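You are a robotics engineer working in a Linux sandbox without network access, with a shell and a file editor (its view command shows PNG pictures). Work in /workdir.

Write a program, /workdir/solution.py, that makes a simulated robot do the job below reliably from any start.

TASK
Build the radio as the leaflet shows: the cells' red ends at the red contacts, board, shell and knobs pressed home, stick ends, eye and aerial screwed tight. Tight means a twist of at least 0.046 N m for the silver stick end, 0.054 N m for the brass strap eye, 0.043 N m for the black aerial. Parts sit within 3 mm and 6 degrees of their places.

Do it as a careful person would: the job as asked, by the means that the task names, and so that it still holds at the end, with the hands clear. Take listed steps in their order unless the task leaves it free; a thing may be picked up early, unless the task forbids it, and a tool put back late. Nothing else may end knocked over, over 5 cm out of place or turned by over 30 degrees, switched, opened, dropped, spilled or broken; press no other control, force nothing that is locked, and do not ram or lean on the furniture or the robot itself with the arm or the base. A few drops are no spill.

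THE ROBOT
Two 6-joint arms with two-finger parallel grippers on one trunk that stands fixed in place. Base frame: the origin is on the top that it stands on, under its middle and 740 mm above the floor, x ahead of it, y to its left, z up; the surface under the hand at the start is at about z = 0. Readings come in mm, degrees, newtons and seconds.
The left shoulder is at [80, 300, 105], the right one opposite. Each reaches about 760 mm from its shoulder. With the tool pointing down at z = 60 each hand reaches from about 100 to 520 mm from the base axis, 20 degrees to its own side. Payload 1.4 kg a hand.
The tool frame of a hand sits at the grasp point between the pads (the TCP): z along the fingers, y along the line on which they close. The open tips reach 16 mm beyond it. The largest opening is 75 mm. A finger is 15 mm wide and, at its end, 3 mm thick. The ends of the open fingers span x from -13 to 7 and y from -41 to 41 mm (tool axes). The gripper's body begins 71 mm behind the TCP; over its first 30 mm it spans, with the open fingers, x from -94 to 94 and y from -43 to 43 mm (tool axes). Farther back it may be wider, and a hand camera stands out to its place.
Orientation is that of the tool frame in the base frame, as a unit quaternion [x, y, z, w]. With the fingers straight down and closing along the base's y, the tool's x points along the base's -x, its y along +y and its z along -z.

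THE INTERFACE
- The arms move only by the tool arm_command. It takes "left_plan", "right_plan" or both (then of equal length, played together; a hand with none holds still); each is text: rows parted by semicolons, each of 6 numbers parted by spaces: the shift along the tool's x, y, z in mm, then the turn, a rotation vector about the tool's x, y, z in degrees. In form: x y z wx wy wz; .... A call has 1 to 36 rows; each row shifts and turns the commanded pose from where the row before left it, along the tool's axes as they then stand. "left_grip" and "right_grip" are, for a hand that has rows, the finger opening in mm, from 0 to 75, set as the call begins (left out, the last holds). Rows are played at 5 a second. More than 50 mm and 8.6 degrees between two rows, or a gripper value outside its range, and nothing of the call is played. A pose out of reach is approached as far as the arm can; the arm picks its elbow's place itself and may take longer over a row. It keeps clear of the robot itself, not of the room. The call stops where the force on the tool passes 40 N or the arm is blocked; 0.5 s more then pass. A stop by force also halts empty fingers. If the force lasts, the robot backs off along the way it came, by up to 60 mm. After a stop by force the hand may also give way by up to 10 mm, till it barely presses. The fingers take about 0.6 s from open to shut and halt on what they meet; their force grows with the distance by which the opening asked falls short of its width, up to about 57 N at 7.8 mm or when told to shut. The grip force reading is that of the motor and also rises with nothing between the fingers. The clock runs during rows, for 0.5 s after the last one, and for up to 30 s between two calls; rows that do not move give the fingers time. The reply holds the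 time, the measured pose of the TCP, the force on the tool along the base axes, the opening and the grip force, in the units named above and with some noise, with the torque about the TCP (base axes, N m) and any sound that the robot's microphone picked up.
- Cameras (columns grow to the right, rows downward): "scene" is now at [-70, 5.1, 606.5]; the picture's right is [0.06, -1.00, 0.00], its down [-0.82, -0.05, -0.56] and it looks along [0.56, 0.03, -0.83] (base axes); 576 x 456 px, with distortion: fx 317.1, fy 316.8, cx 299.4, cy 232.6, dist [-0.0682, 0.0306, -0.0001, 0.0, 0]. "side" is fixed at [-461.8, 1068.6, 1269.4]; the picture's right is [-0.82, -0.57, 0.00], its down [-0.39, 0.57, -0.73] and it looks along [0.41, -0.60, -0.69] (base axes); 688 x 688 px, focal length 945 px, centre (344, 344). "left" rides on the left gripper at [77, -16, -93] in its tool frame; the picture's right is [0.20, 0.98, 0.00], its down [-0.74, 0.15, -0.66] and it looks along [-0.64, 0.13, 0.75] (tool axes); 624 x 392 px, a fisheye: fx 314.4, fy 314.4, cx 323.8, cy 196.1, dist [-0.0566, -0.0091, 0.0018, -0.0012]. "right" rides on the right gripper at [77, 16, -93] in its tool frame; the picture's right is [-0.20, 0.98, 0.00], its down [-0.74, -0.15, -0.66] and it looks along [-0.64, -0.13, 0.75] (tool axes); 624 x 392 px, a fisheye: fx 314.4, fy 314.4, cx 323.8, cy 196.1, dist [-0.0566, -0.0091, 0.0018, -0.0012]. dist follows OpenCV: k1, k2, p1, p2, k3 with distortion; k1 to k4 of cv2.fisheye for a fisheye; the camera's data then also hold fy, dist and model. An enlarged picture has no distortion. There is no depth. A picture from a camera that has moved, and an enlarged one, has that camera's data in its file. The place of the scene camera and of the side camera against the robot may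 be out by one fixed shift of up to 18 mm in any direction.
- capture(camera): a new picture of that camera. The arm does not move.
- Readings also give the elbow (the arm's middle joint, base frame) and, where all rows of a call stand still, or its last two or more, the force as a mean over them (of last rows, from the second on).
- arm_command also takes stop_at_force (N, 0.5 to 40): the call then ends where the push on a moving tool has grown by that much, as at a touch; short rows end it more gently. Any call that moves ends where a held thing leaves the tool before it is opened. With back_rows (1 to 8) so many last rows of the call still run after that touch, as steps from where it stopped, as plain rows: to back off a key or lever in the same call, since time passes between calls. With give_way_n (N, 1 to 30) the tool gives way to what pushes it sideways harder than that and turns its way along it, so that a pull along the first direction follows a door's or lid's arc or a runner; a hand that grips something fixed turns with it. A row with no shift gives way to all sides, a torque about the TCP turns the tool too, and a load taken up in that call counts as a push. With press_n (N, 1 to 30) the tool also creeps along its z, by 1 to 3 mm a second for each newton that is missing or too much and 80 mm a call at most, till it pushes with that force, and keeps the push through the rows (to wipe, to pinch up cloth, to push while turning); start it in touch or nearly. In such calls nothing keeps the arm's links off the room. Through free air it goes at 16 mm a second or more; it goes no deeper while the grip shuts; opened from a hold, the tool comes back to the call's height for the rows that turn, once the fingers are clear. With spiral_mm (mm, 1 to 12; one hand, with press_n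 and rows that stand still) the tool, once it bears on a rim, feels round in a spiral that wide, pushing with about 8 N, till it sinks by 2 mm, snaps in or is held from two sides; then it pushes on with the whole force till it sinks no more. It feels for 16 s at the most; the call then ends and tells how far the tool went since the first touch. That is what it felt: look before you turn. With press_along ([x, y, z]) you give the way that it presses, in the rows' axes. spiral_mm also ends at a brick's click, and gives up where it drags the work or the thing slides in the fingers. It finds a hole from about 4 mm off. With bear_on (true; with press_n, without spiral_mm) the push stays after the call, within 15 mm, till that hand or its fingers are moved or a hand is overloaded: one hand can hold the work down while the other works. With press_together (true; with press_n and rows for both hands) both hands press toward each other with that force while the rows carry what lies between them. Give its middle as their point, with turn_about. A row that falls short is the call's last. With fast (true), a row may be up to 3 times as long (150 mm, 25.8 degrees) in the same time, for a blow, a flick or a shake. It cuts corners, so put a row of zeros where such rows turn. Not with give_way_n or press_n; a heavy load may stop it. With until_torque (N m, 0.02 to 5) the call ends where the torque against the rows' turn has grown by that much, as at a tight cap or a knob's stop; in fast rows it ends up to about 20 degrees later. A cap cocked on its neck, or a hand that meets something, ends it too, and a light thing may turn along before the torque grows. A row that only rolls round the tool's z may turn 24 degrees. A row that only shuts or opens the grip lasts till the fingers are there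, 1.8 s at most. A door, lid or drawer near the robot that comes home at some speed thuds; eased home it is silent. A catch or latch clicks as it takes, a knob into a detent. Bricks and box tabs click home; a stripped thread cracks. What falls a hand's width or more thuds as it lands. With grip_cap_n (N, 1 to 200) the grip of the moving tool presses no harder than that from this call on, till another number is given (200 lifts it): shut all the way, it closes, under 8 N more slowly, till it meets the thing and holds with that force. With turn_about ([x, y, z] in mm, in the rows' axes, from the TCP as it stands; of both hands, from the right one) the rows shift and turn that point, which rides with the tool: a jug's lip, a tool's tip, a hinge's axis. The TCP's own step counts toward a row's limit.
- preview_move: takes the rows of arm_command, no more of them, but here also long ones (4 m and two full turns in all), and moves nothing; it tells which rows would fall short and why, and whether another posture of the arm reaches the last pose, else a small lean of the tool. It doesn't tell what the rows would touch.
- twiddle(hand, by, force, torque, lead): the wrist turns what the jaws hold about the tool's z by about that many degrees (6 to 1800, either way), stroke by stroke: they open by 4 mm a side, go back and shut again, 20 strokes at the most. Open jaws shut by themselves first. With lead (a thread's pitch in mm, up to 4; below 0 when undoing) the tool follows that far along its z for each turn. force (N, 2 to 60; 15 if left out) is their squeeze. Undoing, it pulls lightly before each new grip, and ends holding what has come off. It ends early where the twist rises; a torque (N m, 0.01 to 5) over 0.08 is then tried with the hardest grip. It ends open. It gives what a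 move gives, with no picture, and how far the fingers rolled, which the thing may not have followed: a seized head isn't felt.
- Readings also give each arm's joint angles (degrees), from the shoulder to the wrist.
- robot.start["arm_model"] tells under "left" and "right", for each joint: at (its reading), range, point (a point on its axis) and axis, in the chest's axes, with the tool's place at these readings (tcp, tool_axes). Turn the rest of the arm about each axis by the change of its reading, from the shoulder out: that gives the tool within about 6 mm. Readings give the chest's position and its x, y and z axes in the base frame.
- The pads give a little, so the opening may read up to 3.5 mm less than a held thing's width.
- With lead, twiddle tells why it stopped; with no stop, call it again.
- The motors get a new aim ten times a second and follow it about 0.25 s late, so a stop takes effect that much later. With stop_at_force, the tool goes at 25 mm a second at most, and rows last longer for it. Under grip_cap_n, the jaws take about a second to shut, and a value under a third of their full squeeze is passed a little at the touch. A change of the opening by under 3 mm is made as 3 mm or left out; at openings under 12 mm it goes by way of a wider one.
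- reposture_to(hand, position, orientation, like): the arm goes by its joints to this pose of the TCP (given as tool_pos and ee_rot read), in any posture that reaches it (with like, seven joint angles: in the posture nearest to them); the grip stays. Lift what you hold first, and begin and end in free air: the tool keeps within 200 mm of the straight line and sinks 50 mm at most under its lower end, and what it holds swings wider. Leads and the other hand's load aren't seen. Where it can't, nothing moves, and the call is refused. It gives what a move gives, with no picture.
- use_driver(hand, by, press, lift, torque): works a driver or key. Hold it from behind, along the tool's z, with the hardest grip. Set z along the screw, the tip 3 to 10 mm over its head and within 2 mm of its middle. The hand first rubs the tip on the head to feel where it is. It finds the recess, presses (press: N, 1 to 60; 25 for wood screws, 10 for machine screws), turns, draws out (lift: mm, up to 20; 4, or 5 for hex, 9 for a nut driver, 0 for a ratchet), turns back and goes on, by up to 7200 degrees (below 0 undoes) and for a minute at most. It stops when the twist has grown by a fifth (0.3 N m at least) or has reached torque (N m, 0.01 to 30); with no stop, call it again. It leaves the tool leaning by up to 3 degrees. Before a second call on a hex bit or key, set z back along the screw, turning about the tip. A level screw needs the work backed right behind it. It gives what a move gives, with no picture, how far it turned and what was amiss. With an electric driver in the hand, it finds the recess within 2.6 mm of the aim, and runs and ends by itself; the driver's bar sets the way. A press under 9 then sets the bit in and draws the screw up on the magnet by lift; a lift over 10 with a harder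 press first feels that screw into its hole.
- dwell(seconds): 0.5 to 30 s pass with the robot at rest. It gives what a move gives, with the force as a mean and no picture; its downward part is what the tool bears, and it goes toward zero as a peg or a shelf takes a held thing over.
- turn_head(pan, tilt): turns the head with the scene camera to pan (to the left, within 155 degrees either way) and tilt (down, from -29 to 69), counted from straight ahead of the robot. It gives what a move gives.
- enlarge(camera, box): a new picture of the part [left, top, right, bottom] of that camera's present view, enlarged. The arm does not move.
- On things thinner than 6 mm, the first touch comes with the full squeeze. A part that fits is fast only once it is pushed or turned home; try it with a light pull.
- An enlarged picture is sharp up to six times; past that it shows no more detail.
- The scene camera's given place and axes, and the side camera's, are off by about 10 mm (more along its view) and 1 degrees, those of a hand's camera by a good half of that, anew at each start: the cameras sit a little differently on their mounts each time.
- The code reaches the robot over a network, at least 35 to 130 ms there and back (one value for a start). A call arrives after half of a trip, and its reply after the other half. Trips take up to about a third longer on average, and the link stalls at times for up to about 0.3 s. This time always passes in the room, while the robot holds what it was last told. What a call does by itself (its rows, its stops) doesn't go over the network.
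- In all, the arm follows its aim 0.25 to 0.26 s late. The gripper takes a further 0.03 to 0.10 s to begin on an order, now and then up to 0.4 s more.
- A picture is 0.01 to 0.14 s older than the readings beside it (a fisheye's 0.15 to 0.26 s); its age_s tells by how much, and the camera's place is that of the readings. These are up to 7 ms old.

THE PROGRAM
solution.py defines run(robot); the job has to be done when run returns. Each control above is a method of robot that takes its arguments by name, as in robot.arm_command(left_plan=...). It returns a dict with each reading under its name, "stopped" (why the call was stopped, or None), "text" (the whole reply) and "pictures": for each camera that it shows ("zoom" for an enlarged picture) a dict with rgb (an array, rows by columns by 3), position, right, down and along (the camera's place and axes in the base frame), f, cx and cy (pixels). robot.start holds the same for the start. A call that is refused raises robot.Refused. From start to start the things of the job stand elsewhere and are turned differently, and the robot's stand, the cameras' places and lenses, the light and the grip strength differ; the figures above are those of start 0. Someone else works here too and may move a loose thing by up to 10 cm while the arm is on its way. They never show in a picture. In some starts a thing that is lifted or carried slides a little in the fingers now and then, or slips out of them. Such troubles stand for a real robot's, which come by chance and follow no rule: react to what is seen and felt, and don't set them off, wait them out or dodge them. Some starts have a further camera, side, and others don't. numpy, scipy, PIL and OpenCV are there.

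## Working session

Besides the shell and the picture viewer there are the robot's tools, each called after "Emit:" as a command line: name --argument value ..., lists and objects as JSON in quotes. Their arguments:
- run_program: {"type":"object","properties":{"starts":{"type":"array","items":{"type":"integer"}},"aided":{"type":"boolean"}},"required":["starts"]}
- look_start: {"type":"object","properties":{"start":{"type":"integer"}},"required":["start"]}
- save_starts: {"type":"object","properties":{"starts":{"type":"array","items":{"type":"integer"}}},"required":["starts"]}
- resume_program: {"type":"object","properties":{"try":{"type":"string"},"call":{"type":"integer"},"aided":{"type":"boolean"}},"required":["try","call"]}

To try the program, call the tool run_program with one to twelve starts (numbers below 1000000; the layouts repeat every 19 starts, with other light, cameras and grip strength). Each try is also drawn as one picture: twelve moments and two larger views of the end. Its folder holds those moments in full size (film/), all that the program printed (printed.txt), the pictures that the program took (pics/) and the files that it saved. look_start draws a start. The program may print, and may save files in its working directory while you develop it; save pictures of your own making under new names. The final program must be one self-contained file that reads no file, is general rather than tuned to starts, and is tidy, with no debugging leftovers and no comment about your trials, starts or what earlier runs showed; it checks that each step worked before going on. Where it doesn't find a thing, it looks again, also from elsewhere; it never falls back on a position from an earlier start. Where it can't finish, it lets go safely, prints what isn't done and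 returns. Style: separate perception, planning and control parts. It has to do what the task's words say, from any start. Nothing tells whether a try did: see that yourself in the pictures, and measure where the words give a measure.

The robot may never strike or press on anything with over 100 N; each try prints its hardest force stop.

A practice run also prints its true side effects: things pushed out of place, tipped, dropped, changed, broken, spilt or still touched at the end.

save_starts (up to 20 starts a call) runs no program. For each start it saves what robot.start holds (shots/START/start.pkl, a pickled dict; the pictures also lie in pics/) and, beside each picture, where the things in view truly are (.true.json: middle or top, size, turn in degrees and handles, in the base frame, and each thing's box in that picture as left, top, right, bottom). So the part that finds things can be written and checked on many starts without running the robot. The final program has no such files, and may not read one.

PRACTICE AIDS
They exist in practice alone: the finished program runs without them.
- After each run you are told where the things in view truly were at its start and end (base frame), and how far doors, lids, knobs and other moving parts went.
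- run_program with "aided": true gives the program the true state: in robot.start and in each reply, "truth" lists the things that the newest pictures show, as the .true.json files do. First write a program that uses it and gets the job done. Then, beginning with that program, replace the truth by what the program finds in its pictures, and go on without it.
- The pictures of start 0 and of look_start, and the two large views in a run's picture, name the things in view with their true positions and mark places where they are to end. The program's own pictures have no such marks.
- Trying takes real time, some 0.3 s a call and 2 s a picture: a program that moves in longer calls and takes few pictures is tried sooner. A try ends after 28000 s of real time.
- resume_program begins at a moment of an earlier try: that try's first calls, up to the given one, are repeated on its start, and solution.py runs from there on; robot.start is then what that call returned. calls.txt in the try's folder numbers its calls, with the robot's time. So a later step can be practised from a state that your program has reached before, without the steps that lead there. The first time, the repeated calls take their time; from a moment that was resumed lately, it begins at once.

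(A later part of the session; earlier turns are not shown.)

```bash
cd /workdir && cat src/m_rig.py src/g_map.py
```

```text
# ======================================================================
# Control: moves and pictures
# ======================================================================

FINE_JOINTS = [0, 1, 3, 5]  # turn, shoulder, wrist pitch and roll move the tool across, down, outward and round
STICTION = 0.35             # a joint cannot be made to move the tool by less than this
SLACK = 0.15                # the turning joint lags behind its reading by up to so many degrees, either way


def plan_text(rows):
    return '; '.join(' '.join(f'{value:.3f}' for value in row) for row in rows)


def rows_along(start, path, postures, pace, easing):
    """Rows from the start through a dense path of poses, which the arm has in these postures.

    Each is at most pace mm long, ever shorter if easing, and bends no joint faster than it follows.
    """
    rows, last, posture = [], start, postures[0]
    for k, T in enumerate(path):
        ahead = min(k + 1, len(path) - 1)
        step, bend = step_between(last, path[ahead]), np.abs(postures[ahead] - posture)[1:4].max()
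        longest = min(pace, 1 + 0.4 * norm(path[-1][:3, 3] - last[:3, 3])) if easing else pace
        if ahead == k or norm(step[:3]) > longest or norm(step[3:]) > 8.3 or bend > 6.5:
            for U in straight(last, T, 45)[1:] if norm(step_between(last, T)[3:]) > 8.5 else [T]:
                rows.append(step_between(last, U))
                last, posture = U, postures[k]
    return rows


def zoom_box(lens, camera, point, radius):
    """The part of a camera's plain picture that holds a ball around a point."""
    centre = apply(inverse(camera), point)
    pixel, half = lens.pixels(centre)[0], radius * lens.focal[0] / norm(centre)
    pixel = np.clip(pixel, half / 2, lens.size - half / 2)
    return [int(v) for v in np.r_[np.maximum(pixel - half, 0), np.minimum(pixel + half, lens.size)]]


class Rig:
    """The robot, with its latest readings and what is known of its errors."""

    def __init__(self, robot):
        self.robot, self.readings = robot, robot.start
        self.heard = ''  # the sounds since this was last cleared
        pictures = robot.start['pictures']
        self.hands = {arm: Hand(self, arm, Lens(pictures[arm.side])) for arm in (Arm('left'), Arm('right'))}
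        self.calibration = Calibration({arm: inverse(hand.read_pose) @ camera_pose(pictures[arm.side])
                                        for arm, hand in self.hands.items()})
        self.scene_lens, self.scene_camera = Lens(pictures['scene']), camera_pose(pictures['scene'])

    def call(self, control, **arguments):
        try:
            reply = getattr(self.robot, control)(**arguments)
        except self.robot.Refused as refusal:
            raise Setback(f'{control} was refused: {refusal}') from refusal
        if 'left_tool_pos' in reply:
            self.readings = reply
            for hand in self.hands.values():
                hand.follow_slack()
        self.heard += ' '.join(line for line in reply['text'].splitlines() if 'heard' in line)
        return reply

    @property
    def snapped(self):
        return 'snap' in self.heard or 'click' in self.heard

    def scene_picture(self, point, radius):
        box = zoom_box(self.scene_lens, self.scene_camera, point, radius)
        arms = [(arm.shape(hand.joints), np.eye(4), 0.0) for arm, hand in self.hands.items()]
        return Picture(self.call('enlarge', camera='scene', box=box)['pictures']['zoom'], self.scene_camera, arms)

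    def turn_head(self, pan, tilt):
        self.call('turn_head', pan=pan, tilt=tilt)
        self.scene_camera = camera_pose(self.call('capture', camera='scene')['pictures']['scene'])


class Hand:
    """One arm with its gripper and camera. All poses given to it are true ones, not readings."""

    def __init__(self, rig, arm, lens):
        self.rig, self.arm, self.lens = rig, arm, lens
        self.ideal = Arm(arm.side)  # the arm as the robot's readings have it
        self.parked = False
        self.slack, self.last_turn = 0.0, self.ideal.backward(self.read_pose)[0]

    def reading(self, name):
        return self.rig.readings[f'{self.arm.side}_{name}']

    @property
    def read_pose(self):
        return pose(self.reading('tool_pos'), Rotation.from_quat(self.reading('ee_rot')).as_matrix())

    def follow_slack(self):
        turn_now = self.ideal.backward(self.read_pose)[0]
        self.slack, self.last_turn = np.clip(self.slack + turn_now - self.last_turn, -SLACK, SLACK), turn_now

    def read_joints(self, read_pose):
        return self.ideal.backward(read_pose) - self.slack * np.eye(6)[0]

    @property
    def joints(self):
        read = self.read_joints(self.read_pose)
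        return read + self.arm.sag(read)

    @property
    def T(self):
        return self.arm.forward(self.joints)

    @property
    def width(self):
        return self.reading('width')

    def picture(self, point, radius):
        """An enlarged picture of a ball around a point; it also notes the joint readings and the tool's pose."""
        calibration = self.rig.calibration
        box = zoom_box(self.lens, self.T @ calibration.mount(self.arm), point, radius)
        data = self.rig.call('enlarge', camera=self.arm.side, box=box)['pictures']['zoom']
        read = self.read_joints(camera_pose(data) @ inverse(calibration.stated_mounts[self.arm]))
        tool = self.arm.forward(read + self.arm.sag(read))
        picture = Picture(data, tool @ calibration.mount(self.arm), [(finger_shape(round(2 * self.width) / 2), tool, -0.4)])
        picture.read, picture.tool = read, tool
        return picture

    def commands(self, postures):
        """The poses to ask for, so that the arm comes to these postures."""
        return self.ideal.forward(postures - self.arm.sag(postures) + self.slack * np.eye(6)[0])

    def rows(self, stretches, pace, easing=False):
        """Rows along stretches of postures, with a halt after each."""
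        rows, last = [], self.read_pose
        for postures in stretches:
            if not np.isfinite(postures).all():
                raise Setback('a pose is out of reach')
            path = self.commands(postures)
            rows += rows_along(last, path, postures, pace, easing) + [np.zeros(6)]
            last = path[-1]
        return rows

    def play(self, rows, opening=None, **options):
        self.parked = False
        if opening is not None:
            options[f'{self.arm.side}_grip'] = float(np.clip(opening, 0, 75))
        for first in range(0, len(rows), 36):
            reply = self.rig.call('arm_command', **{f'{self.arm.side}_plan': plan_text(rows[first:first + 36])}, **options)
            if reply['stopped'] or 'out of reach' in reply['text']:
                break
        return reply

    def follow(self, stretches, opening=None, pace=42.0):
        """A move through free air."""
        reply = self.play(self.rows(stretches, pace) + [np.zeros(6)], opening)
        miss = step_between(self.T, self.arm.forward(stretches[-1][-1]))
        if reply['stopped'] or norm(miss[:3]) > 15 or norm(miss[3:]) > 6:
            raise Setback(f'the {self.arm.side} arm stopped short: {reply["stopped"] or "out of reach"}')

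    def line_to(self, T):
        return [self.arm.backward(straight(self.T, T, 0.5))]

    def go_straight(self, T, opening=None, pace=15.0):
        self.follow(self.line_to(T), opening, pace)

    def rise(self, height):
        self.follow([rising(self.arm, self.T, self.T[2, 3] + height)], pace=15)

    def ease_to(self, T, opening=None):
        """Goes straight to T, slowly over the last millimetres. True if it met something."""
        return bool(self.play(self.rows(self.line_to(T), 5, easing=True), opening, stop_at_force=15)['stopped'])

    def fine_moves(self, point, shift, spin=0.0):
        """Splits a small shift of a point of the tool, and a spin about the upright, among the fine joints.

        Returns each joint's share in mm, or in degrees for the roll, and the posture's change for a unit of each.
        """
        levers = self.arm.levers(self.joints, point)[FINE_JOINTS][:, [0, 1, 2, 5]]
        sizes = np.r_[norm(levers[:3, :3]), 1]
        shares = np.linalg.lstsq((levers / sizes[:, None]).T, np.r_[shift, spin], rcond=0.1)[0]
        return shares, np.eye(6)[FINE_JOINTS] / sizes[:, None]

    def creep(self, point, shares):
        """Makes these fine moves, urging each joint on until its friction has let it follow."""
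        start, way, urged = self.T, np.sign(shares) * (np.abs(shares) > STICTION), np.zeros(4)
        for _ in range(12):
            moved = self.T @ inverse(start)
            done, units = self.fine_moves(point, apply(moved, point) - point, heading(moved[:, 0]))
            left = (shares - done) * way
            way *= (left > STICTION) & (urged - done * way < 9)
            if not way.any():
                return
            steps = np.abs(way) * np.clip(left, 0.5, 3)
            change = (way * steps) @ units
            change[0] += abs(way[0]) * (way[0] * SLACK - self.slack) / 2
            urged += steps
            if self.play([step_between(*self.commands(self.joints + [0 * change, change])), np.zeros(6)])['stopped']:
                return

    def creep_to(self, T):
        point = self.T[:3, 3]
        self.creep(point, self.fine_moves(point, T[:3, 3] - point)[0] * (1, 1, 1, 0))

    def feel_along(self, postures, force):
        """Goes slowly through these postures until the tool is pushed back with this force. True if it met something."""
        path = [self.read_pose, *self.commands(postures)]
        if not np.isfinite(path).all():
            raise Setback('a pose is out of reach')
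        rows = [step_between(A, B) for A, B in itertools.pairwise(path)]
        return bool(self.play(rows + [np.zeros(6)], stop_at_force=force)['stopped'])

    def feel_to(self, T, force):
        return self.feel_along(self.arm.backward(straight(self.T, T, 2.0)[1:]), force)

    def pushing(self, force):
        """The options of a move that pushes straight down with this force."""
        return {'press_n': force, 'press_along': [float(v) for v in -self.T[2, :3]]}

    def press(self, force, seconds, **options):
        """Pushes straight down, from a touch or nearly."""
        return self.play([np.zeros(6)] * round(5 * seconds), **self.pushing(force), **options)

    def rub(self, force, radius):
        """Pushes straight down while the upright tool goes round a small circle."""
        points = radius * np.vstack([0 * X, X / 2, circle(12), X, X / 2, 0 * X])
        self.play([np.r_[step, 0, 0, 0] for step in np.diff(points, axis=0)], **self.pushing(force))

    def twist(self, postures, torque, **options):
        """Turns through these postures until it takes this torque. Returns the angle, and whether the torque came."""
        before = self.T
        rows = [step_between(A, B) for A, B in itertools.pairwise(self.commands(postures[::4]))]
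        stopped = self.play(rows, until_torque=torque, **options)['stopped']
        return (heading(before[:, 1]) - heading(self.T[:, 1]) + 60) % 360 - 60, 'torque' in (stopped or '')

    def ease_off(self):
        """Takes back a push, so that the hand stays where it is when the fingers open."""
        self.press(1.5, 1.2)

    def grip(self, opening, **options):
        return self.play([np.zeros(6)], opening, **options)


# ======================================================================
# Perception: what stands where
# ======================================================================

CLEARLY_SEEN, FOUND = 0.62, 0.38  # scores of a sighting


class HeightMap:
    """The height of whatever stands on the table, in cells of a millimetre."""

    ORIGIN, SIZE = np.array([-150, -700]), (1000, 1550)
    MARGINS = (1, 3, 6, 12, 18, 24)

    def __init__(self, things):
        """things lists (shape, pose) pairs."""
        self.heights = np.zeros(self.SIZE, np.float32)
        solids = [apply(T, corners) for shape, T in things for corners in shape.solids]
        for corners in sorted(solids, key=lambda c: c[:, 2].max()):
            outline = cv2.convexHull(np.round(16 * (corners[:, :2] - self.ORIGIN)[:, ::-1]).astype(np.int32))
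            cv2.fillConvexPoly(self.heights, outline, float(corners[:, 2].max()), shift=4)

    @staticmethod
    def _disc(radius):
        return cv2.getStructuringElement(cv2.MORPH_ELLIPSE, (2 * radius + 1,) * 2)

    def _widened(self):
        layers = [self.heights]
        for growth in np.diff(np.r_[0, self.MARGINS]):
            layers.append(cv2.dilate(layers[-1], self._disc(growth)))
        return np.array(layers[1:])

    def _narrowed(self):
        return cv2.erode(self.heights, self._disc(2))

    def _cells(self, points):
        return tuple(np.clip((points[..., k] - self.ORIGIN[k] + 0.5).astype(int), 0, self.SIZE[k] - 1) for k in (0, 1))

    def height(self, points, level):
        """The greatest height within the margin of this level around each point."""
        return self._widened[(np.minimum(level, len(self.MARGINS) - 1), *self._cells(points))]

    def floor(self, points):
        """The height of what is wide enough to carry a part at these points."""
        return self._narrowed[self._cells(points)]


@dataclass(eq=False)
class Part:
    kind: Kind
    T: np.ndarray = None  # None while it is in a hand or its place is unknown
    seat: int = None      # which of its kind's seats it has been put on
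    sure: bool = True     # false until a hand's camera has seen how it lies
    fast: bool = False    # it is on its seat, and pressed home or screwed tight if it has to be
    turned: float = 0.0   # degrees by which it has been screwed on
    last_T: np.ndarray = None  # where it was lost from sight; that place is kept clear until it is found

    def lose(self):
        self.T, self.last_T = None, self.T

    def loosen(self):
        self.seat, self.fast, self.sure, self.turned = None, False, False, 0.0


class Bench:
    """The table with the arms, the radio, the leaflet and the parts."""

    def __init__(self, arms, radio):
        self.arms, self.radio = arms, radio
        self.mast = np.eye(4)
        self.leaflet = (leaflet_shape(760)[1], radio @ LEAFLET_PLACE)  # until it is found, wherever it might stand
        self.parts = [Part(kind) for kind in LEAFLET_ORDER for _ in kind.seats]
        self.misses = []     # (kind, point) wherever a close look has not found what was expected
        self.reserved = []   # points near which nothing is to be set down
        self.last_seen = []  # the point at which a part was last lost from sight, if any

    def seat_pose(self, kind, seat):
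        return self.radio @ kind.seats[seat]

    def placed(self, *without):
        return [part for part in self.parts if part.T is not None and part not in without]

    def loose(self, kind):
        return [part for part in self.placed() if part.kind is kind and part.seat is None]

    def move_frame(self, change):
        """Moves the fixed things, all of which were placed by the radio."""
        self.radio, self.mast = change @ self.radio, change @ self.mast
        self.leaflet = self.leaflet[0], change @ self.leaflet[1]

    def stand(self):
        """What the robot itself has standing on the table."""
        return [(MAST, self.mast)] + [(ARM_FOOT, pose(arm.base * (1, 1, 0))) for arm in self.arms]

    def heights(self, *without):
        fixed = [(MAT, self.radio), (BACK, self.radio), (WALLS, self.radio), self.leaflet, *self.stand()]
        unseen = [(part.kind.shape, part.last_T) for part in self.parts if part.last_T is not None]
        return HeightMap(fixed + unseen + [(part.kind.shape, part.T) for part in self.placed(*without)])

    def ground(self, kind):
        """The heights of what a loose part of this kind can rest on."""
        if kind is FRONT:
            return HeightMap([(MAT, self.radio), (PERCH, self.radio)])
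        seated = [(part.kind.shape, part.T) for part in self.placed() if part.seat is not None]
        return HeightMap([(MAT, self.radio), (BACK, self.radio)] + seated)

    def hiders(self, picture, point, radius, without=None):
        """What may stand between a picture's camera and a ball around this point."""
        def in_the_way(centre, size):
            sight = point - picture.eye
            along = np.clip((centre - picture.eye) @ sight / (sight @ sight), 0, 1)
            return norm(picture.eye + along * sight - centre) < size + radius
        things = [(part.kind.shape, part.T, 1.0) for part in self.placed(without)
                  if in_the_way(apply(part.T, part.kind.middle), part.kind.radius)]
        if without is not BACK and in_the_way(self.radio[:3, 3], 120):
            things.append((BACK, self.radio, 1.0))
        return things + picture.hiders

    def on_table(self, points):
        """For each point: is it on the part of the table where loose things can lie?"""
        x, y = apply(inverse(self.radio), points)[..., :2].T
        return (np.abs(x) < 600) & (y < 330) & (points[..., 0] > 30)

    def likely_places(self, pictures, kind):
        """Points at which the pictures have a patch that could be a part of this kind, the most telling first."""
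        known = [(BACK, self.radio), (JIG, self.radio), self.leaflet] + [(part.kind.shape, part.T) for part in self.placed()]
        places = []
        for picture in pictures:
            pixels, strengths = colour_patches(picture, kind, known, self.stand() + [h[:2] for h in picture.hiders])
            points = picture.at_height(pixels, MAT_TOP + 10)
            places += [place for place, fine in zip(zip(strengths, points), self.on_table(points)) if fine]
        chosen = []
        for _, point in sorted(places, key=lambda place: -place[0]):
            if all(norm(point - other) > 0.7 * kind.radius for other in chosen):
                chosen.append(point)
        return chosen

    def sight(self, picture, part, near, reach):
        """The best reading of a picture as this part, resting within reach of a point."""
        kind, ground = part.kind, self.ground(part.kind)
        hiders = self.hiders(picture, near, kind.radius, without=part)
        others = [(other.kind.shape, other.T) for other in self.placed(part)]
        sighting = locate(picture, kind, near, reach, ground, hiders, others)
        sighting.score *= min(1, share_in_view(picture, kind.shape, sighting.T, hiders) / 0.7)
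        sighting.score *= norm(apply(sighting.T, kind.middle) - near) < reach + kind.radius + 30
        return sighting

    def confirm(self, view):
        """Forgets the places of those loose parts that are no longer seen there. view(point, radius) takes a picture."""
        for part in [part for part in self.placed() if part.seat is None]:
            kind, centre = part.kind, apply(part.T, part.kind.middle)
            picture = view(centre, 2 * kind.radius + 15)
            if share_in_view(picture, kind.shape, part.T, self.hiders(picture, centre, kind.radius, part)) > 0.5:
                sighting = self.sight(picture, part, centre, kind.radius / 2)
                if sighting.score < FOUND:
                    part.lose()
                elif norm(apply(sighting.T, kind.middle) - centre) > 5:
                    part.T, part.sure = sighting.T, False

    def search(self, view, overviews):
        """Finds the parts whose places are unknown. view(point, radius) takes a closer picture."""
        tried = {}
        for count, least in ((2, CLEARLY_SEEN), (5, CLEARLY_SEEN), (14, FOUND)):
            for part in sorted(self.lost(), key=lambda part: SEARCH_ORDER.index(part.kind)):
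                kind, best = part.kind, Sighting(None, least)
                for point in self.likely_places(overviews, kind)[:count]:
                    key = (kind, *np.round(point))
                    if key not in tried:
                        tried[key] = self.sight(view(point, 2 * kind.radius + 15), part, point, kind.radius / 2)
                    if tried[key].score > best.score and self.has_room(kind, tried[key].T):
                        best = tried[key]
                    if best.score > CLEARLY_SEEN:
                        break
                if best.T is not None:
                    part.T, part.last_T, part.sure = best.T, None, False

    def lost(self):
        return [part for part in self.parts if part.T is None]

    def miss(self, part):
        centre = apply(part.T, part.kind.middle)
        part.lose()
        self.misses.append((part.kind, centre))
        self.last_seen = [centre]

    def has_room(self, kind, T, without=None):
        """Can a part of this kind be at pose T, where no other is and where it has not been missed before?"""
        centre = apply(T, kind.middle)
        if any(missed is kind and norm(point - centre) < 12 for missed, point in self.misses):
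            return False
        return all(part.kind.shape.distance(apply(inverse(part.T), centre[None]))[0] > 3 for part in self.placed(without))
```

```bash
cd /workdir && sed -n 314,368p src/n_skills.py; cat src/k_plan.py | sed -n 1,330p
```

```text
        return picture

    def let_go(self, gap=RELEASE_GAP):
        load, self.load = self.load, None
        load.part.T = load.hand.T @ load.T
        load.hand.grip(load.planned.width + 2 * gap)

    def back_off(self, hand):
        """Draws the open hand back from a part as far as the arm reaches, or else lifts it."""
        postures = hand.line_to(drawn_back(hand.T, HOVER))[0]
        try:
            hand.follow([postures[:max(1, np.argmin(np.r_[joint_margin(postures) > 1, False]))]], pace=15)
        except Setback:
            hand.rise(LIFT)

    # ---- putting it down

    def set_down(self, seat, put=None):
        """Sets the load on the table, with the tool at this pose if the load is still held as planned."""
        load = self.load
        hand, part = load.hand, load.part
        for _ in range(3):
            if put is None or load.has_shifted:
                load.planned = load.grasp
                put = plan_put(part.kind, hand.T @ load.T, hand.arm, load.grasp, self.bench.seat_pose(part.kind, seat),
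                               self.bench, self.prices)
            with self.shunning(hand.arm, put):
                self.travel(hand, shifted(put, LIFT * Z))
            self.look_at_load()
            if not load.has_shifted:
                break
        points = underside(part.kind.shape, put @ load.T)
        drop = (points[:, 2] - self.bench.heights().floor(points)).min()
        hand.go_straight(shifted(put, (8 - drop) * Z))
        hand.ease_to(shifted(put, -drop * Z))
        self.let_go()
        part.T = come_to_rest(part.kind, part.T, self.bench.ground(part.kind))
        self.back_off(hand)

    # ---- getting it into its guides

    def sight_radio(self, picture, point, without=None):
        """The radio's pose as this picture shows it around a point."""
        bench, hiders = self.bench, list(picture.hiders)
        if self.load:
            hiders.append((self.load.part.kind.shape, picture.tool @ self.load.T, -0.3))
        if without:
            hiders.append((without.kind.shape, without.T, -0.3))
        shape = Shape(1.5).add(BACK)
        for part in bench.placed(without):
            if part.seat is not None:
                shape.add(part.kind.shape, inverse(bench.radio) @ part.T)
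        anchor = pose(apply(inverse(bench.radio), point))
        T = bench.radio @ anchor
        fit = fit_shape([picture], Shape(1.2).add(shape, inverse(anchor)), T, belief(T, (1.5, 1.5, 0.7), 0.25, 0.8),


# ======================================================================
# Planning: room for the hand
# ======================================================================

TIP = 16.0  # how far the fingertips reach past the TCP
# The finger, from its tip back: z, x of its slanted edge, thickness, level of the margin that it needs.
FINGER = [(16, -6, 3, 0), (12, -9, 3.7, 0), (7, -13, 4.5, 0), (1, -18, 5.5, 1), (-9, -27, 7.2, 1), (-19, -35, 11, 2),
          (-30, -45, 15, 2), (-41, -61, 19.5, 2), (-52, -78, 25, 2), (-62, -94, 30, 3)]
# For ever wider margins: the room wanted under the fingertips and under the rest, and the cost of lacking it.
CROWDING = [(1.2, 3.0, np.inf), (1.7, 5.0, 4.0), (2.2, 8.0, 2.0), (2.2, 11.0, 0.7)]
LEAST_JOINT_MARGIN = 3.5


@functools.lru_cache(maxsize=256)
def hand_points(arm, narrowest, widest):
    """Points on the hand, in the tool's frame, while it opens from one width to another, and their margin levels."""
    rows = []
    for z, back, thickness, level in FINGER:
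        pitch = 4 + 4 * level + 4 * (level > 1)
        outer = widest / 2 + thickness
        for x in np.linspace(back, 7, int(np.ceil((7 - back) / pitch)) + 1):
            for y in np.linspace(narrowest / 2 + 1, outer, int(np.ceil((outer - narrowest / 2 - 1) / pitch)) + 1):
                rows += [(x, y, z, level), (x, -y, z, level)]
    rows += [(x, y, z, 3) for x in np.linspace(-94, 10, 6) for y in (-43, -15, 15, 43) for z in (-71, -105)]
    rows += [(x, arm.sign * y, z, 3) for x, z in [(35, -100), (62, -90), (78, -80), (94, -95)] for y in (3, 29)]
    rows += [(-44 + x, y, -145, 4) for x, y, _ in 35 * circle(6)]
    rows = np.array(rows)
    return rows[:, :3], rows[:, 3].astype(int)


def crowding(heights, tools, points, levels):
    """For each pose of the tool, a cost for how near its points come to other things; infinite if they touch."""
    world = points @ tools[:, :3, :3].swapaxes(1, 2) + tools[:, None, :3, 3]
    cost = np.zeros(len(tools))
    suspects = np.arange(len(tools))
    for wider, (under_tips, under_rest, price) in reversed(list(enumerate(CROWDING))):
        room = world[suspects, :, 2] - heights.height(world[suspects], levels + wider)
        suspects = suspects[(room < np.where(levels == 0, under_tips, under_rest)).any(axis=1)]
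        cost[suspects] += price
    return cost


def distance_to_line(points, a, b):
    along = np.clip(((points - a) * (b - a)).sum(axis=-1) / ((b - a) ** 2).sum(axis=-1), 0, 1)
    return norm(points - a - along[..., None] * (b - a))


def room_to_itself(arm, q):
    """Roughly the room that the robot, by its own readings, has between the hand and the arms' feet, upper arm and mast."""
    ideal = Arm(arm.side)
    (shoulder, elbow, wrist, palm), _, T = ideal.chain(q - arm.sag(q))
    tips, housing, camera = ((T @ np.r_[point, 1])[..., :3] for point in [(0, 0, 0), (-42, 0, -63), (80, 18 * arm.sign, -95)])
    own, other = ideal.base, ideal.base * (1, -1, 1)
    balls = [(tips, 12), (housing, 64), (camera, 14), (palm, 40), (wrist, 56)]
    body = [(own, own + 90 * Z, 72), (shoulder, elbow, 40), (other, other + 150 * Z, 53),
            (0 * Z, 28 * Z, 59), (90 * Z, 600 * Z - 80 * X, 22)]
    pairs = [*itertools.product(balls, body), ((camera, 14), (own - (0, 65, 10), own + (0, 65, -10), 83))]
    return np.min([distance_to_line(centre, a, b) - radius - girth for (centre, radius), (a, b, girth) in pairs], axis=0)


def strain(arm, q):
    """A cost for postures near the ends of the joints' ranges or near the robot itself; infinite if past them."""
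    cost = np.full(len(q), np.inf)
    margin = joint_margin(q)
    fine = margin > LEAST_JOINT_MARGIN
    room = room_to_itself(arm, q[fine])
    cost[fine] = ((np.maximum(12 - margin[fine], 0) / 6) ** 2 + (np.maximum(55 - q[fine, 2], 0) / 10) ** 2
                  + np.where(room > 0, (np.maximum(25 - room, 0) / 8) ** 2, np.inf))
    return cost


def links_touch(arm, q, heights, level=4):
    """For each posture: does the elbow, forearm or wrist come too near to anything?"""
    (_, elbow, wrist, palm), _, _ = arm.chain(q)
    centres = np.stack([elbow, (elbow + wrist) / 2, wrist, palm], axis=1)
    points = centres[:, :, None] + 43 * circle(8) - 35 * Z
    return (points[..., 2] < heights.height(points, level)).any(axis=(1, 2))


# ======================================================================
# Planning: grasps, and the legs by which a part gets to its seat
# ======================================================================

HOVER = 45.0       # the hand looks at a part from so far back
LIFT = 22.0        # a held part is lifted and lowered straight over this height
TAKE_GAP = 5.0     # room between each finger and the part before they close
RELEASE_GAP = 2.5  # the same after they have let go
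LEAN = 10.0        # a steeply held part is set down leaning by so much, and settles
LEG_COST = 14.0
LEAST_STROKE = 50  # an arm that can turn a part by less at a time is not given a thread


@dataclass(eq=False)
class Grasp:
    T: np.ndarray  # the tool's pose in the part's frame
    width: float
    cost: float
    gap: float = TAKE_GAP


@dataclass
class Leg:
    """One carry of a part, from where it lies to a place on the table or to its seat."""
    arm: Arm
    grasp: Grasp
    take: np.ndarray  # the tool's poses at both ends
    put: np.ndarray
    last: bool
    cost: float


def pinching(tips, across, along):
    """The pose of the tool that has its fingertips at this point."""
    return pose(tips - TIP * along, np.c_[np.cross(across, along), across, along])


@functools.lru_cache(maxsize=None)
def grasps_of(kind):
    """The grasps on a part's holds, by the fingers' slant against its own down and their share of the hold's depth."""
    upright = [(0, 1), (0, 0.6), (15, 0.7), (30, 0.4)]
    steep = [(slant, share) for slant in (45, 52, 135, 142) for share in (0, 0.4)]
    lying = [(90, 1), (90, 0.6), (72, 0.6), (108, 0.6)]
    ways = lying + steep + [(58, 0.3), (122, 0.3)] if kind is CELL else upright
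    if kind is not CELL and len(kind.rests) > 1:
        ways = ways + steep + lying + [(180, 0.6)]
    grasps = []
    for hold, (slant, share) in itertools.product(kind.holds, ways):
        across = X if hold.closing is None else np.array(hold.closing)
        for side, way in itertools.product((1, -1) if kind.spins == 1 else (1,), (1, -1) if slant % 180 else (1,)):
            along = turn(way * slant * across) @ -Z
            T = pinching(hold.centre + share * hold.depth * along, side * across, along)
            grasps.append(Grasp(T, hold.width, 2.5 * (1 - share) + hold.width / 50))
    return grasps


def under_pad(points, T):
    """For each point: is it well between the pads of a tool at pose T?"""
    x, _, z = apply(inverse(T), points).T
    return (z < TIP - 1.2) & (x < 6) & (x > 0.8 * (z - TIP) - 5)


@functools.lru_cache(maxsize=None)
def makeshift_grasps(kind, axis, sign):
    """Ways to pinch the body of a part that lies with this axis up or down: shallow, off its middle, or by its ends."""
    length, width, low, high = kind.body
    up, half, centre = sign * np.eye(3)[axis], np.array([length, width, high - low]) / 2, (low + high) / 2 * Z
    neck = norm(kind.corners[kind.corners[:, 2] > high + 1, :2]).max(initial=-np.inf)
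    grasps = []
    for across in [way for way in ((X, Y, Z) if kind.spins else (X, Z)) if not way @ up and half @ way < 33]:
        face = np.array(list(itertools.product(*(np.arange(-int(h), h + 0.1) for h in half * (1 - across)))))
        on_a_line = not kind.spins and across is X
        face = face if kind.spins else face[norm(face[:, :2]) <= (0 if on_a_line else half[0] - 1)]
        deepest = max(-4.2, 1.8 - half[axis], neck + 1 if across is Z else -np.inf)
        heights = np.linspace(deepest, max(deepest, half[axis] - 4), 4)
        for tilt, share, height in itertools.product((0, -12, 12, -24, 24, -35, 35, -43, 43), np.linspace(-0.9, 0.9, 7), heights):
            tips = share * half * np.cross(up, across) + (height + 6.5 * abs(np.sin(np.radians(tilt)))) * up
            for side in (1, -1):
                T = pinching(centre + tips, side * across, turn(tilt * across) @ -up)
                touched = face[under_pad(centre + face, T)]
                overlap = len(touched) if on_a_line else len(touched) ** 0.5
                if overlap > 3.5:
                    cost = 6 + (14 / overlap) ** 2 + (norm(touched.mean(axis=0)) / 10) ** 2
                    grasps += [Grasp(T, 2 * half @ across, cost), Grasp(T, 2 * half @ across, cost + 5, RELEASE_GAP)]
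    return grasps


def twins(kind, T):
    """The poses that are the same as T to the fingers."""
    if kind.spins:
        spins = np.arange(0, 360, 360 / kind.spins)
    elif abs(T[2, 2]) > 0.8:
        spins = heading(T[0, :3]) + np.arange(0, 360, 15)
    else:
        spins = heading(T[2, :3]) + np.array([90, 270])
    return [T @ pose(R=rot_z(spin)) for spin in spins]


def leaned(tools, grasps, kind):
    """The tool's poses for setting down, turned toward upright where they are steep."""
    tools = tools.copy()
    if kind is not AERIAL:
        for k in np.flatnonzero(tools[:, 2, 2] > -np.cos(np.radians(40))):
            tools[k] = tools[k] @ leaning_step(kind, grasps[k], np.sign(tools[k, 2, 0]))
            tools[k, 2, 3] += np.sin(np.radians(LEAN)) * grasps[k].width / 2
    return tools


@functools.lru_cache(maxsize=None)
def leaning_step(kind, grasp, way):
    middle = pose(apply(inverse(grasp.T), kind.middle))
    return middle @ pose(R=rot_y(-way * LEAN)) @ inverse(middle)


class Access:
    """What it costs each arm to take or put a part at each of some places with each grasp.

    prices lists (arm, pose of the tool, extra cost) for poses that are to be shunned or preferred.
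    """

    def __init__(self, arms, kind, places, heights, purpose, prices=(), grasps=None):
        grasps = np.array(grasps or grasps_of(kind))
        alike = [(owner, twin) for owner, T in enumerate(places) for twin in twins(kind, T)]
        owners = np.array([owner for owner, _ in alike], int)
        tools = np.reshape([twin for _, twin in alike], (-1, 1, 4, 4)) @ np.array([grasp.T for grasp in grasps])
        steepest = {'take': 50, 'put': 60, 'seat': 21 if kind.fastening == 'set' else 17 if kind is AERIAL else 5}[purpose]
        twin, grasp = np.nonzero((tools[..., 2, 2] < -np.cos(np.radians(steepest))) & (np.abs(tools[..., 2, 1]) < 0.33))
        tools = leaned(tools[twin, grasp], grasps[grasp], kind) if purpose == 'put' else tools[twin, grasp]
        self.costs = np.full((len(places), len(arms), len(grasps)), np.inf)
        self.tools = np.zeros(self.costs.shape + (4, 4))
        for a, arm in enumerate(arms):
            costs = self._costs(kind, arm, tools, grasps[grasp], heights, purpose, prices)
            if purpose == 'seat' and kind.fastening == 'screw':
                stroke = 2 * len(screwing_stroke(arm, kind, places[0], heights))
                costs += THREAD_TURN / stroke if stroke >= LEAST_STROKE else np.inf
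            order = np.argsort(-costs)
            self.costs[owners[twin[order]], a, grasp[order]] = costs[order]
            self.tools[owners[twin[order]], a, grasp[order]] = tools[order]

    @staticmethod
    def _costs(kind, arm, tools, grasps, heights, purpose, prices):
        q = arm.backward(tools)
        tilt = np.degrees(np.arccos(np.clip(-tools[:, 2, 2], -1, 1)))
        costs = strain(arm, q) + (tilt / (6 if purpose == 'seat' else 25)) ** 2 + 8 * np.abs(tools[:, 2, 1])
        costs += (q[:, 5] / 100) ** 2 * (4 if purpose == 'seat' and kind.fastening == 'screw' else 0.5)
        hovers = poses(tools[:, :3, 3] - HOVER * tools[:, :3, 2], tools[:, :3, :3])
        lifted = poses(tools[:, :3, 3] + (LIFT + (kind.entry + kind.skirt) * (purpose == 'seat')) * Z, tools[:, :3, :3])
        costs += 0.5 * strain(arm, arm.backward(hovers)) + 0.5 * strain(arm, arm.backward(lifted))
        for other, T, price in prices:
            alike = np.einsum('nij,ij->n', tools[:, :3, :3], T[:3, :3]) > 1 + 2 * np.cos(np.radians(10))
            costs += price * (alike & (norm(tools[:, :3, 3] - T[:3, 3]) < 12) & (other is arm))
        costs[np.isnan(costs)] = np.inf
        for ends in (tools, hovers):
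            fine = np.flatnonzero(costs < np.inf)
            costs[fine[links_touch(arm, arm.backward(ends[fine]), heights)]] = np.inf
        spans = np.array([(grasp.width, grasp.gap if purpose == 'take' else RELEASE_GAP) for grasp in grasps]).reshape(-1, 2)
        raised = poses(tools[:, :3, 3] + kind.spare * Z * (purpose == 'seat'), tools[:, :3, :3])
        for width, gap in np.unique(spans, axis=0):
            chosen = np.flatnonzero((spans == (width, gap)).all(axis=1) & (costs < np.inf))
            points = hand_points(arm, width, width + 2 * gap)
            costs[chosen] += crowding(heights, raised[chosen], *points)
            chosen = chosen[costs[chosen] < np.inf]
            costs[chosen] += 0.5 * crowding(heights, hovers[chosen], *points)
        return costs


def free_spots(kind, bench, heights, count=26):
    """Level, empty spots on the mat and the table before it, spread over where the hands work best."""
    spots = np.array([(x, y, 0) for x in range(130, 480, 10) for y in range(-340, 480, 10)], float)
    spots[:, 2] = heights.floor(spots)
    flat = {AERIAL: 12, FRONT: 45}.get(kind, kind.radius + 4)
    around = spots[:, None] + np.vstack([r * circle(int(r / 2) + 6) for r in np.linspace(0, flat, int(flat / 8) + 2)])
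    level = (heights.floor(around) > spots[:, 2:] - 0.5).all(axis=1) & (spots[:, 2] < MAT_TOP + 0.5)
    spots = spots[level & (heights.height(around, 3) < spots[:, 2:] + 0.5).all(axis=1)]
    openness = (heights.height(spots[:, None] + np.vstack([r * circle(12) for r in (30, 60, 90)]), 4) < 15).mean(axis=1)
    reach = np.sort([np.abs(norm(spots - arm.base) - 310) for arm in bench.arms], axis=0)
    merit = 3 * openness - reach[0] / 100 - np.minimum(reach[1], 200) / 150 + (spots[:, 2] > 0)
    for point in bench.reserved:
        merit[norm(spots - point) < 150] = -np.inf
    chosen = []
    while len(chosen) < count and np.isfinite(merit).any():
        chosen.append(spots[merit.argmax()])
        merit[norm(spots - chosen[-1]) < 42] = -np.inf
    return chosen


def resting_places(kind, turns, bench, heights):
    """Poses in which a part, turned in one of these ways, has room on the table."""
    spots, places = free_spots(kind, bench, heights), []
    for R in turns:
        T = standing(kind, R, 0 * Z)
        footprint = apply(T, kind.shape.edges[::3, :3])
        places += [shifted(T, spot) for spot in spots if heights.height(spot + footprint, 2).max() < spot[2] + 0.5]
    return places


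def stopovers(kind, T, seating, bench, heights, prices):
    """Places on the table for a part that is now at pose T, and the cost of the way on from each.

    seating holds what it costs to seat the part with each arm and grasp.
    """
    rests = kind.rests[:1] if kind is CELL or T[2, 2] > 0.8 else kind.rests
    turns = [rot_z(yaw) @ turn_onto(up, Z) for up in rests if up[2] > -0.5 and (kind.spins or not up[1])
             for yaw in np.arange(0, 360 if up[2] < 0.5 else 360 / kind.spins if kind.spins else 20, 20)]
    places = resting_places(kind, turns, bench, heights)
    takes = Access(bench.arms, kind, places, heights, 'take', prices).costs + [grasp.cost for grasp in grasps_of(kind)]
    puts, onward = Access(bench.arms, kind, places, heights, 'put', prices), seating
    for _ in range(3):
        from_place = LEG_COST + (takes + onward).min(axis=(1, 2))
        onward = np.minimum(seating, (puts.costs + from_place[:, None, None]).min(axis=0, initial=np.inf))
    return places, puts, from_place


def makeshift_takes(part, bench, heights, prices):
    """The few best makeshift grasps on a part as it lies, and the Access to it by them."""
    upward = part.T[2, :3]
    axis = np.abs(upward).argmax() if part.kind.spins else 2 if abs(upward[2]) > 0.8 else 1
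    grasps = makeshift_grasps(part.kind, axis, np.sign(upward[axis]) if part.kind.spins or axis == 2 else 1)
    grasps = grasps + grasps_of(part.kind)[:1]
    costs = Access(bench.arms, part.kind, [part.T], heights, 'take', prices, grasps).costs[0].min(axis=0)
    grasps = [grasps[k] for k in np.argsort(costs + [grasp.cost for grasp in grasps])[:10]]
    return grasps, Access(bench.arms, part.kind, [part.T], heights, 'take', prices, grasps)


def plan_leg(part, seat, bench, prices, aside=False):
    """The first leg of the cheapest way to the seat, or None. If aside is true, it has to end on the table."""
    arms, kind, heights = bench.arms, part.kind, bench.heights(part)

    def cheapest(grasps, source, goal, onward, last=False):
        totals = source.costs + [grasp.cost for grasp in grasps] + goal.costs + np.reshape(onward, (-1, 1, 1))
        if not part.sure:
            totals += 6 * (np.abs(source.tools[..., :3, 2] @ part.T[:3, 2]) < 0.5)
        if totals.min(initial=np.inf) == np.inf:
            return []
        place, a, g = np.unravel_index(totals.argmin(), totals.shape)
        return [Leg(arms[a], grasps[g], source.tools[0, a, g], goal.tools[place, a, g], last, totals.min())]

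    source, goal = Access(arms, kind, [part.T], heights, 'take', prices), Access(arms, kind, [seat], heights, 'seat', prices)
    legs = [] if aside else cheapest(grasps_of(kind), source, goal, 0, last=True)
    if legs and legs[0].cost < LEG_COST + 3 + source.costs.min() + goal.costs.min():
        return legs[0]
    places, puts, onward = stopovers(kind, part.T, goal.costs[0], bench, heights, prices)
    legs += cheapest(grasps_of(kind), source, puts, onward)
    if not legs or source.costs.min() > 15:
        grasps, source = makeshift_takes(part, bench, heights, prices)
        legs += cheapest(grasps, source, Access(arms, kind, places, heights, 'put', prices, grasps), onward)
    return min(legs, key=lambda leg: leg.cost, default=None)
```

```bash
cd /workdir && sed -n 330,520p src/k_plan.py; grep -n "MAST\|ARM_FOOT" src/*.py; sed -n '/^def find_mast/,/^def /p' src/f_find.py
```

```text
def obstacle_to(part, bench, prices):
    """The nearest loose neighbour without which a hand could take hold of the part, or None."""
    distances = {other: norm(other.T[:3, 3] - part.T[:3, 3]) - other.kind.radius
                 for other in bench.placed(part) if other.seat is None}
    neighbours = sorted((other for other in distances if distances[other] < 110), key=distances.get)
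    for count, other in enumerate(neighbours, 1):
        heights = bench.heights(part, *neighbours[:count])
        if makeshift_takes(part, bench, heights, prices)[1].costs.min() < np.inf:
            return other


def plan_put(kind, T, arm, grasp, seat, bench, prices):
    """The tool's pose for setting down a part that is held at pose T, where it can best be taken again."""
    heights = bench.heights()
    seating = Access(bench.arms, kind, [seat], heights, 'seat', prices).costs[0]
    places, _, onward = stopovers(kind, T, seating, bench, heights, prices)
    puts = Access([arm], kind, places, heights, 'put', prices, [grasp])
    totals = puts.costs[:, 0, 0] + np.minimum(onward, 20 * LEG_COST)
    if totals.min(initial=np.inf) == np.inf:
        places = resting_places(kind, [rot_z(yaw) @ T[:3, :3] for yaw in range(0, 360, 30)], bench, heights)
        puts = Access([arm], kind, [shifted(place, 3 * Z) for place in places], heights, 'put', prices, [grasp])
        totals = puts.costs[:, 0, 0]
    if totals.min(initial=np.inf) == np.inf:
        raise Setback(f'the {kind.name} cannot be set down as it is held')
    return puts.tools[totals.argmin(), 0, 0]


def plan_push(postures, point, heights):
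    """The arm and the tool's pose for pressing on a point with shut fingertips, given the arms' present postures."""
    tools = np.array([pose(point + TIP * Z, rot_z(yaw) @ DOWN) for yaw in range(0, 360, 15)])
    options = []
    for arm, now in postures.items():
        q = arm.backward(tools)
        costs = strain(arm, q) + strain(arm, arm.backward(tools + LIFT * UPWARD))
        costs += crowding(heights, tools + 3 * UPWARD, *hand_points(arm, 0, 0)) + np.nan_to_num(norm(q - now)) / 40
        options += [(cost, arm, tool) for cost, tool in zip(costs, tools) if cost < np.inf]
    if not options:
        raise Setback('no hand can press there')
    return min(options, key=lambda option: option[0])[1:]


def has_entered(kind, height, catches):
    """Is a part that has been pushed down to this height over its seat inside its guides?

    A thread's lead-in is so short that a height in doubt counts only against one at which the part was caught.
    """
    if kind.fastening != 'screw':
        return height < (kind.entry + kind.stop) / 2
    return height < kind.stop + 0.7 or any(abs(place[2] + kind.stop - height) < 1.6 for _, place, _ in catches)


def next_aim(kind, catches, ray):
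    """Where the mouth of a part's guides most likely lies, against where it is seen along this ray.

    For each time that the part seemed caught, catches holds where it was aimed and where it was then seen, both
    against the mouth, and a level vector toward its higher side, in degrees. A held part tends to look farther
    off than it is, and a wrong height at the touch tells by how much.
    """
    ahead = unit(ray * (1, 1, 0))
    if not catches:
        return 0.7 * ahead
    aims, places, raised = np.swapaxes(catches, 0, 1)
    if kind.fastening == 'screw' and np.ptp(places[:, 2]) > 3.4:
        return np.r_[places[places[:, 2].argmin(), :2], places[:, 2].max()]
    level = norm(raised) < 2.5
    height = np.clip(np.median(places[level, 2]), -3, 3) if level.any() else 0
    centre = 0.3 * ahead + 0.8 * height * ray / ray[2] - 0.7 * unit(raised[~level]).sum(axis=0)
    grid = centre + [(x, y, 0) for x, y in itertools.product(np.arange(-3, 3.1, 0.25), repeat=2)]
    chances = (1 + (norm(grid - centre) / 1.3) ** 2) ** -3
    for place in [*aims, *places]:
        chances *= 1 - 0.75 * np.exp(-(norm((grid - place)[:, :2]) / 0.9) ** 4)
    return grid[((norm(grid[:, None] - grid) < 0.8) @ chances).argmax()]


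# ======================================================================
# Planning: paths
# ======================================================================

def between(a, b, pitch=3.0):
    """Postures from a to b, evenly in the joints."""
    return np.linspace(a, b, int(np.abs(b - a).max() / pitch) + 2)


def straight(A, B, pitch=8.0):
    """Poses of the tool on the straight way from A to B."""
    step = step_between(A, B)
    count = int(max(norm(step[:3]) / pitch, norm(step[3:]) / 4)) + 1
    return np.array([stepped(A, step * k / count) for k in range(count + 1)])


def rising(arm, T, height):
    """Postures that take the tool straight up from T, tilting outward only as far as the arm's reach asks."""
    postures, tilts = [arm.backward(T)], np.arange(0, 70, 1.5)
    pitch_axis = rot_z(arm.sign * postures[0][0]) @ Y
    turns = np.array([turn(-tilt * pitch_axis) for tilt in tilts]) @ T[:3, :3]
    least = min(LEAST_JOINT_MARGIN, joint_margin(postures[0]) - 0.5)
    for z in np.arange(T[2, 3] + 10, height + 10, 10):
        q = arm.backward(poses(np.tile([*T[:2, 3], z], (len(turns), 1)), turns))
        fine = np.flatnonzero((joint_margin(q) >= least) & (q[:, 2] > min(30, postures[0][2])))
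        if not len(fine):
            break
        postures.append(q[fine[0]])
        turns = turns[fine[0]:]
    return np.array(postures)


def plan_route(arm, start, goal, heights, opening, load=None):
    """Stretches of postures from one pose of the tool to another, no higher than is needed; None if there is no way.

    load holds points of a held part, in the tool's frame.
    """
    points, levels = hand_points(arm, round(opening), round(opening))
    if load is not None:
        points, levels = np.vstack([points, load]), np.r_[levels, np.ones(len(load), int)]
    ends = np.array([start, goal])
    at_ends = crowding(heights, ends, points, levels).max()
    level = next((k for k in (4, 3, 2, 1) if not links_touch(arm, arm.backward(ends), heights, k).any()), 0)

    def cost_of(up, across, down):
        everything = np.vstack([up, across, down])
        room = room_to_itself(arm, everything)
        if links_touch(arm, everything, heights, level).any() or room.min() < min(5, room[0] - 1, room[-1] - 1):
            return np.inf
        tools = arm.forward(across)
        away = np.minimum(norm(tools[:, :3, 3] - start[:3, 3]), norm(tools[:, :3, 3] - goal[:3, 3]))
        tools[:, 2, 3] -= np.clip(away / 3 - 2, 0, 8)
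        far = crowding(heights, tools[away > 30], points, np.maximum(levels, 2)).max(initial=0)
        near = crowding(heights, tools[(away > 4) & (away <= 30)], points, levels).max(initial=0)
        return max(far, near - min(at_ends, 7))

    def ways():
        for via, height in itertools.product([None, (0, 95, 65, 90), (15, 70, 45, 90)], (0, 70, 90, 110, 130, 155, 185, 220)):
            yield via, height, 0, float(bool(via))
        draws = np.random.default_rng(0)
        for _ in range(80):
            yield tuple(draws.uniform((-25, 50, 10, 70), (30, 120, 80, 110))), draws.uniform(0, 200), draws.normal(0, 30), 8.0

    best = (np.inf, None)
    for via, height, swerve, price in ways():
        if best[0] <= price:
            break
        up, down = rising(arm, start, height), rising(arm, goal, height)[::-1]
        halfway = (up[-1] + down[0]) / 2
        stops = [up[-1], np.r_[halfway[0] + swerve, via, halfway[5]], down[0]] if via else [up[-1], down[0]]
        across = np.vstack([between(a, b, 1.5) for a, b in zip(stops, stops[1:])])
        cost = cost_of(up, across, down) + price
        if cost < best[0]:
            best = (cost, [stretch for stretch in (up, across, down) if len(stretch) > 1])
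    return best[1]


def circling(arm, T, axis, heights, opening):
    """The postures, two degrees apart, through which the tool can turn clockwise about an upright axis.

    Returns them with the index of the one at pose T.
    """
    spins = np.arange(-240, 241, 2)
    tools = pose(axis) @ poses(np.zeros((len(spins), 3)), turns_about(2, -spins)) @ pose(-axis) @ T
    q, here = arm.backward(tools), len(spins) // 2
    fine = strain(arm, q) < np.inf
    fine[fine] = ~links_touch(arm, q[fine], heights)
    fine[fine] = crowding(heights, tools[fine] + 1.5 * UPWARD, *hand_points(arm, opening, opening)) < np.inf
    fine[here] = True
    blocked = np.r_[-1, np.flatnonzero(~fine), len(spins)]
    first, end = blocked[blocked < here].max() + 1, blocked[blocked > here].min()
    return q[first:end], here - first


def screwing_stroke(arm, kind, T, heights):
    """The postures of the longest clockwise turn that the upright tool can give a part at pose T."""
    hold = kind.holds[0]
    point = T[:3, 3] + (hold.centre[2] - hold.depth / 2 + TIP) * Z
    tools = np.array([pose(point, rot_z(yaw) @ DOWN) for yaw in range(0, 360, 60)])
    tools = tools[strain(arm, arm.backward(tools)) < np.inf]
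    strokes = [circling(arm, tool, point, heights, hold.width + 2 * TAKE_GAP)[0] for tool in tools]
    return max(strokes, key=len, default=np.zeros((0, 6)))


def viewing_postures(arm, mount, point, distances, heights, count=300):
    """Clear postures of many kinds from which the hand's camera sees a point, from within these distances."""
    draws = np.random.default_rng(0).uniform([-40, -40, 45, 0, 45, -112], [120, 50, 140, 82, 135, 112], (60000, 6))
    tools = arm.forward(draws)
    sight = np.linalg.solve(tools, np.r_[point, 1][:, None])[:, :3, 0] - mount[:3, 3]
    seen = ((unit(sight) @ unit([-0.3, -0.1 * arm.sign, 1]) > np.cos(np.radians(14))) & (norm(sight) > distances[0])
            & ((tools[:, :3, :3] @ unit(sight)[..., None])[:, 2, 0] < -0.5) & (norm(sight) < distances[1])
            & (tools[:, 2, 3] > 135))
    q = draws[seen]
    q = q[(strain(arm, q) < 2) & ~links_touch(arm, q, heights)]
    points, levels = hand_points(arm, 75, 75)
    return q[crowding(heights, arm.forward(q) - 105 * UPWARD, points, levels + 3) < np.inf][:count]
src/c_parts.py:224:JIG, BACK, MAST = jig_shape(), back_shape(), mast_shape()
src/c_parts.py:225:ARM_FOOT = Shape().block(O, (72, 202), 0, 8).lathe(O, [(0, 45), (150, 45)])
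src/f_find.py:302:    rim.edges = MAST.edges
src/g_map.py:96:        return [(MAST, self.mast)] + [(ARM_FOOT, pose(arm.base * (1, 1, 0))) for arm in self.arms]
def find_mast(picture):
    starts = [pose((x, y, 0)) for x, y in itertools.product(range(-36, 37, 6), range(-24, 25, 6))]
    rim = Shape(2.0)
    rim.edges = MAST.edges
    fits = [fit_shape([picture], rim, T, belief(T, (10, 10, 0.5), 0.1, 0.1), reaches=(4, 2)) for T in starts]
    return max(fits, key=lambda fit: fit.support)


def find_fingers(pictures, openings):
```

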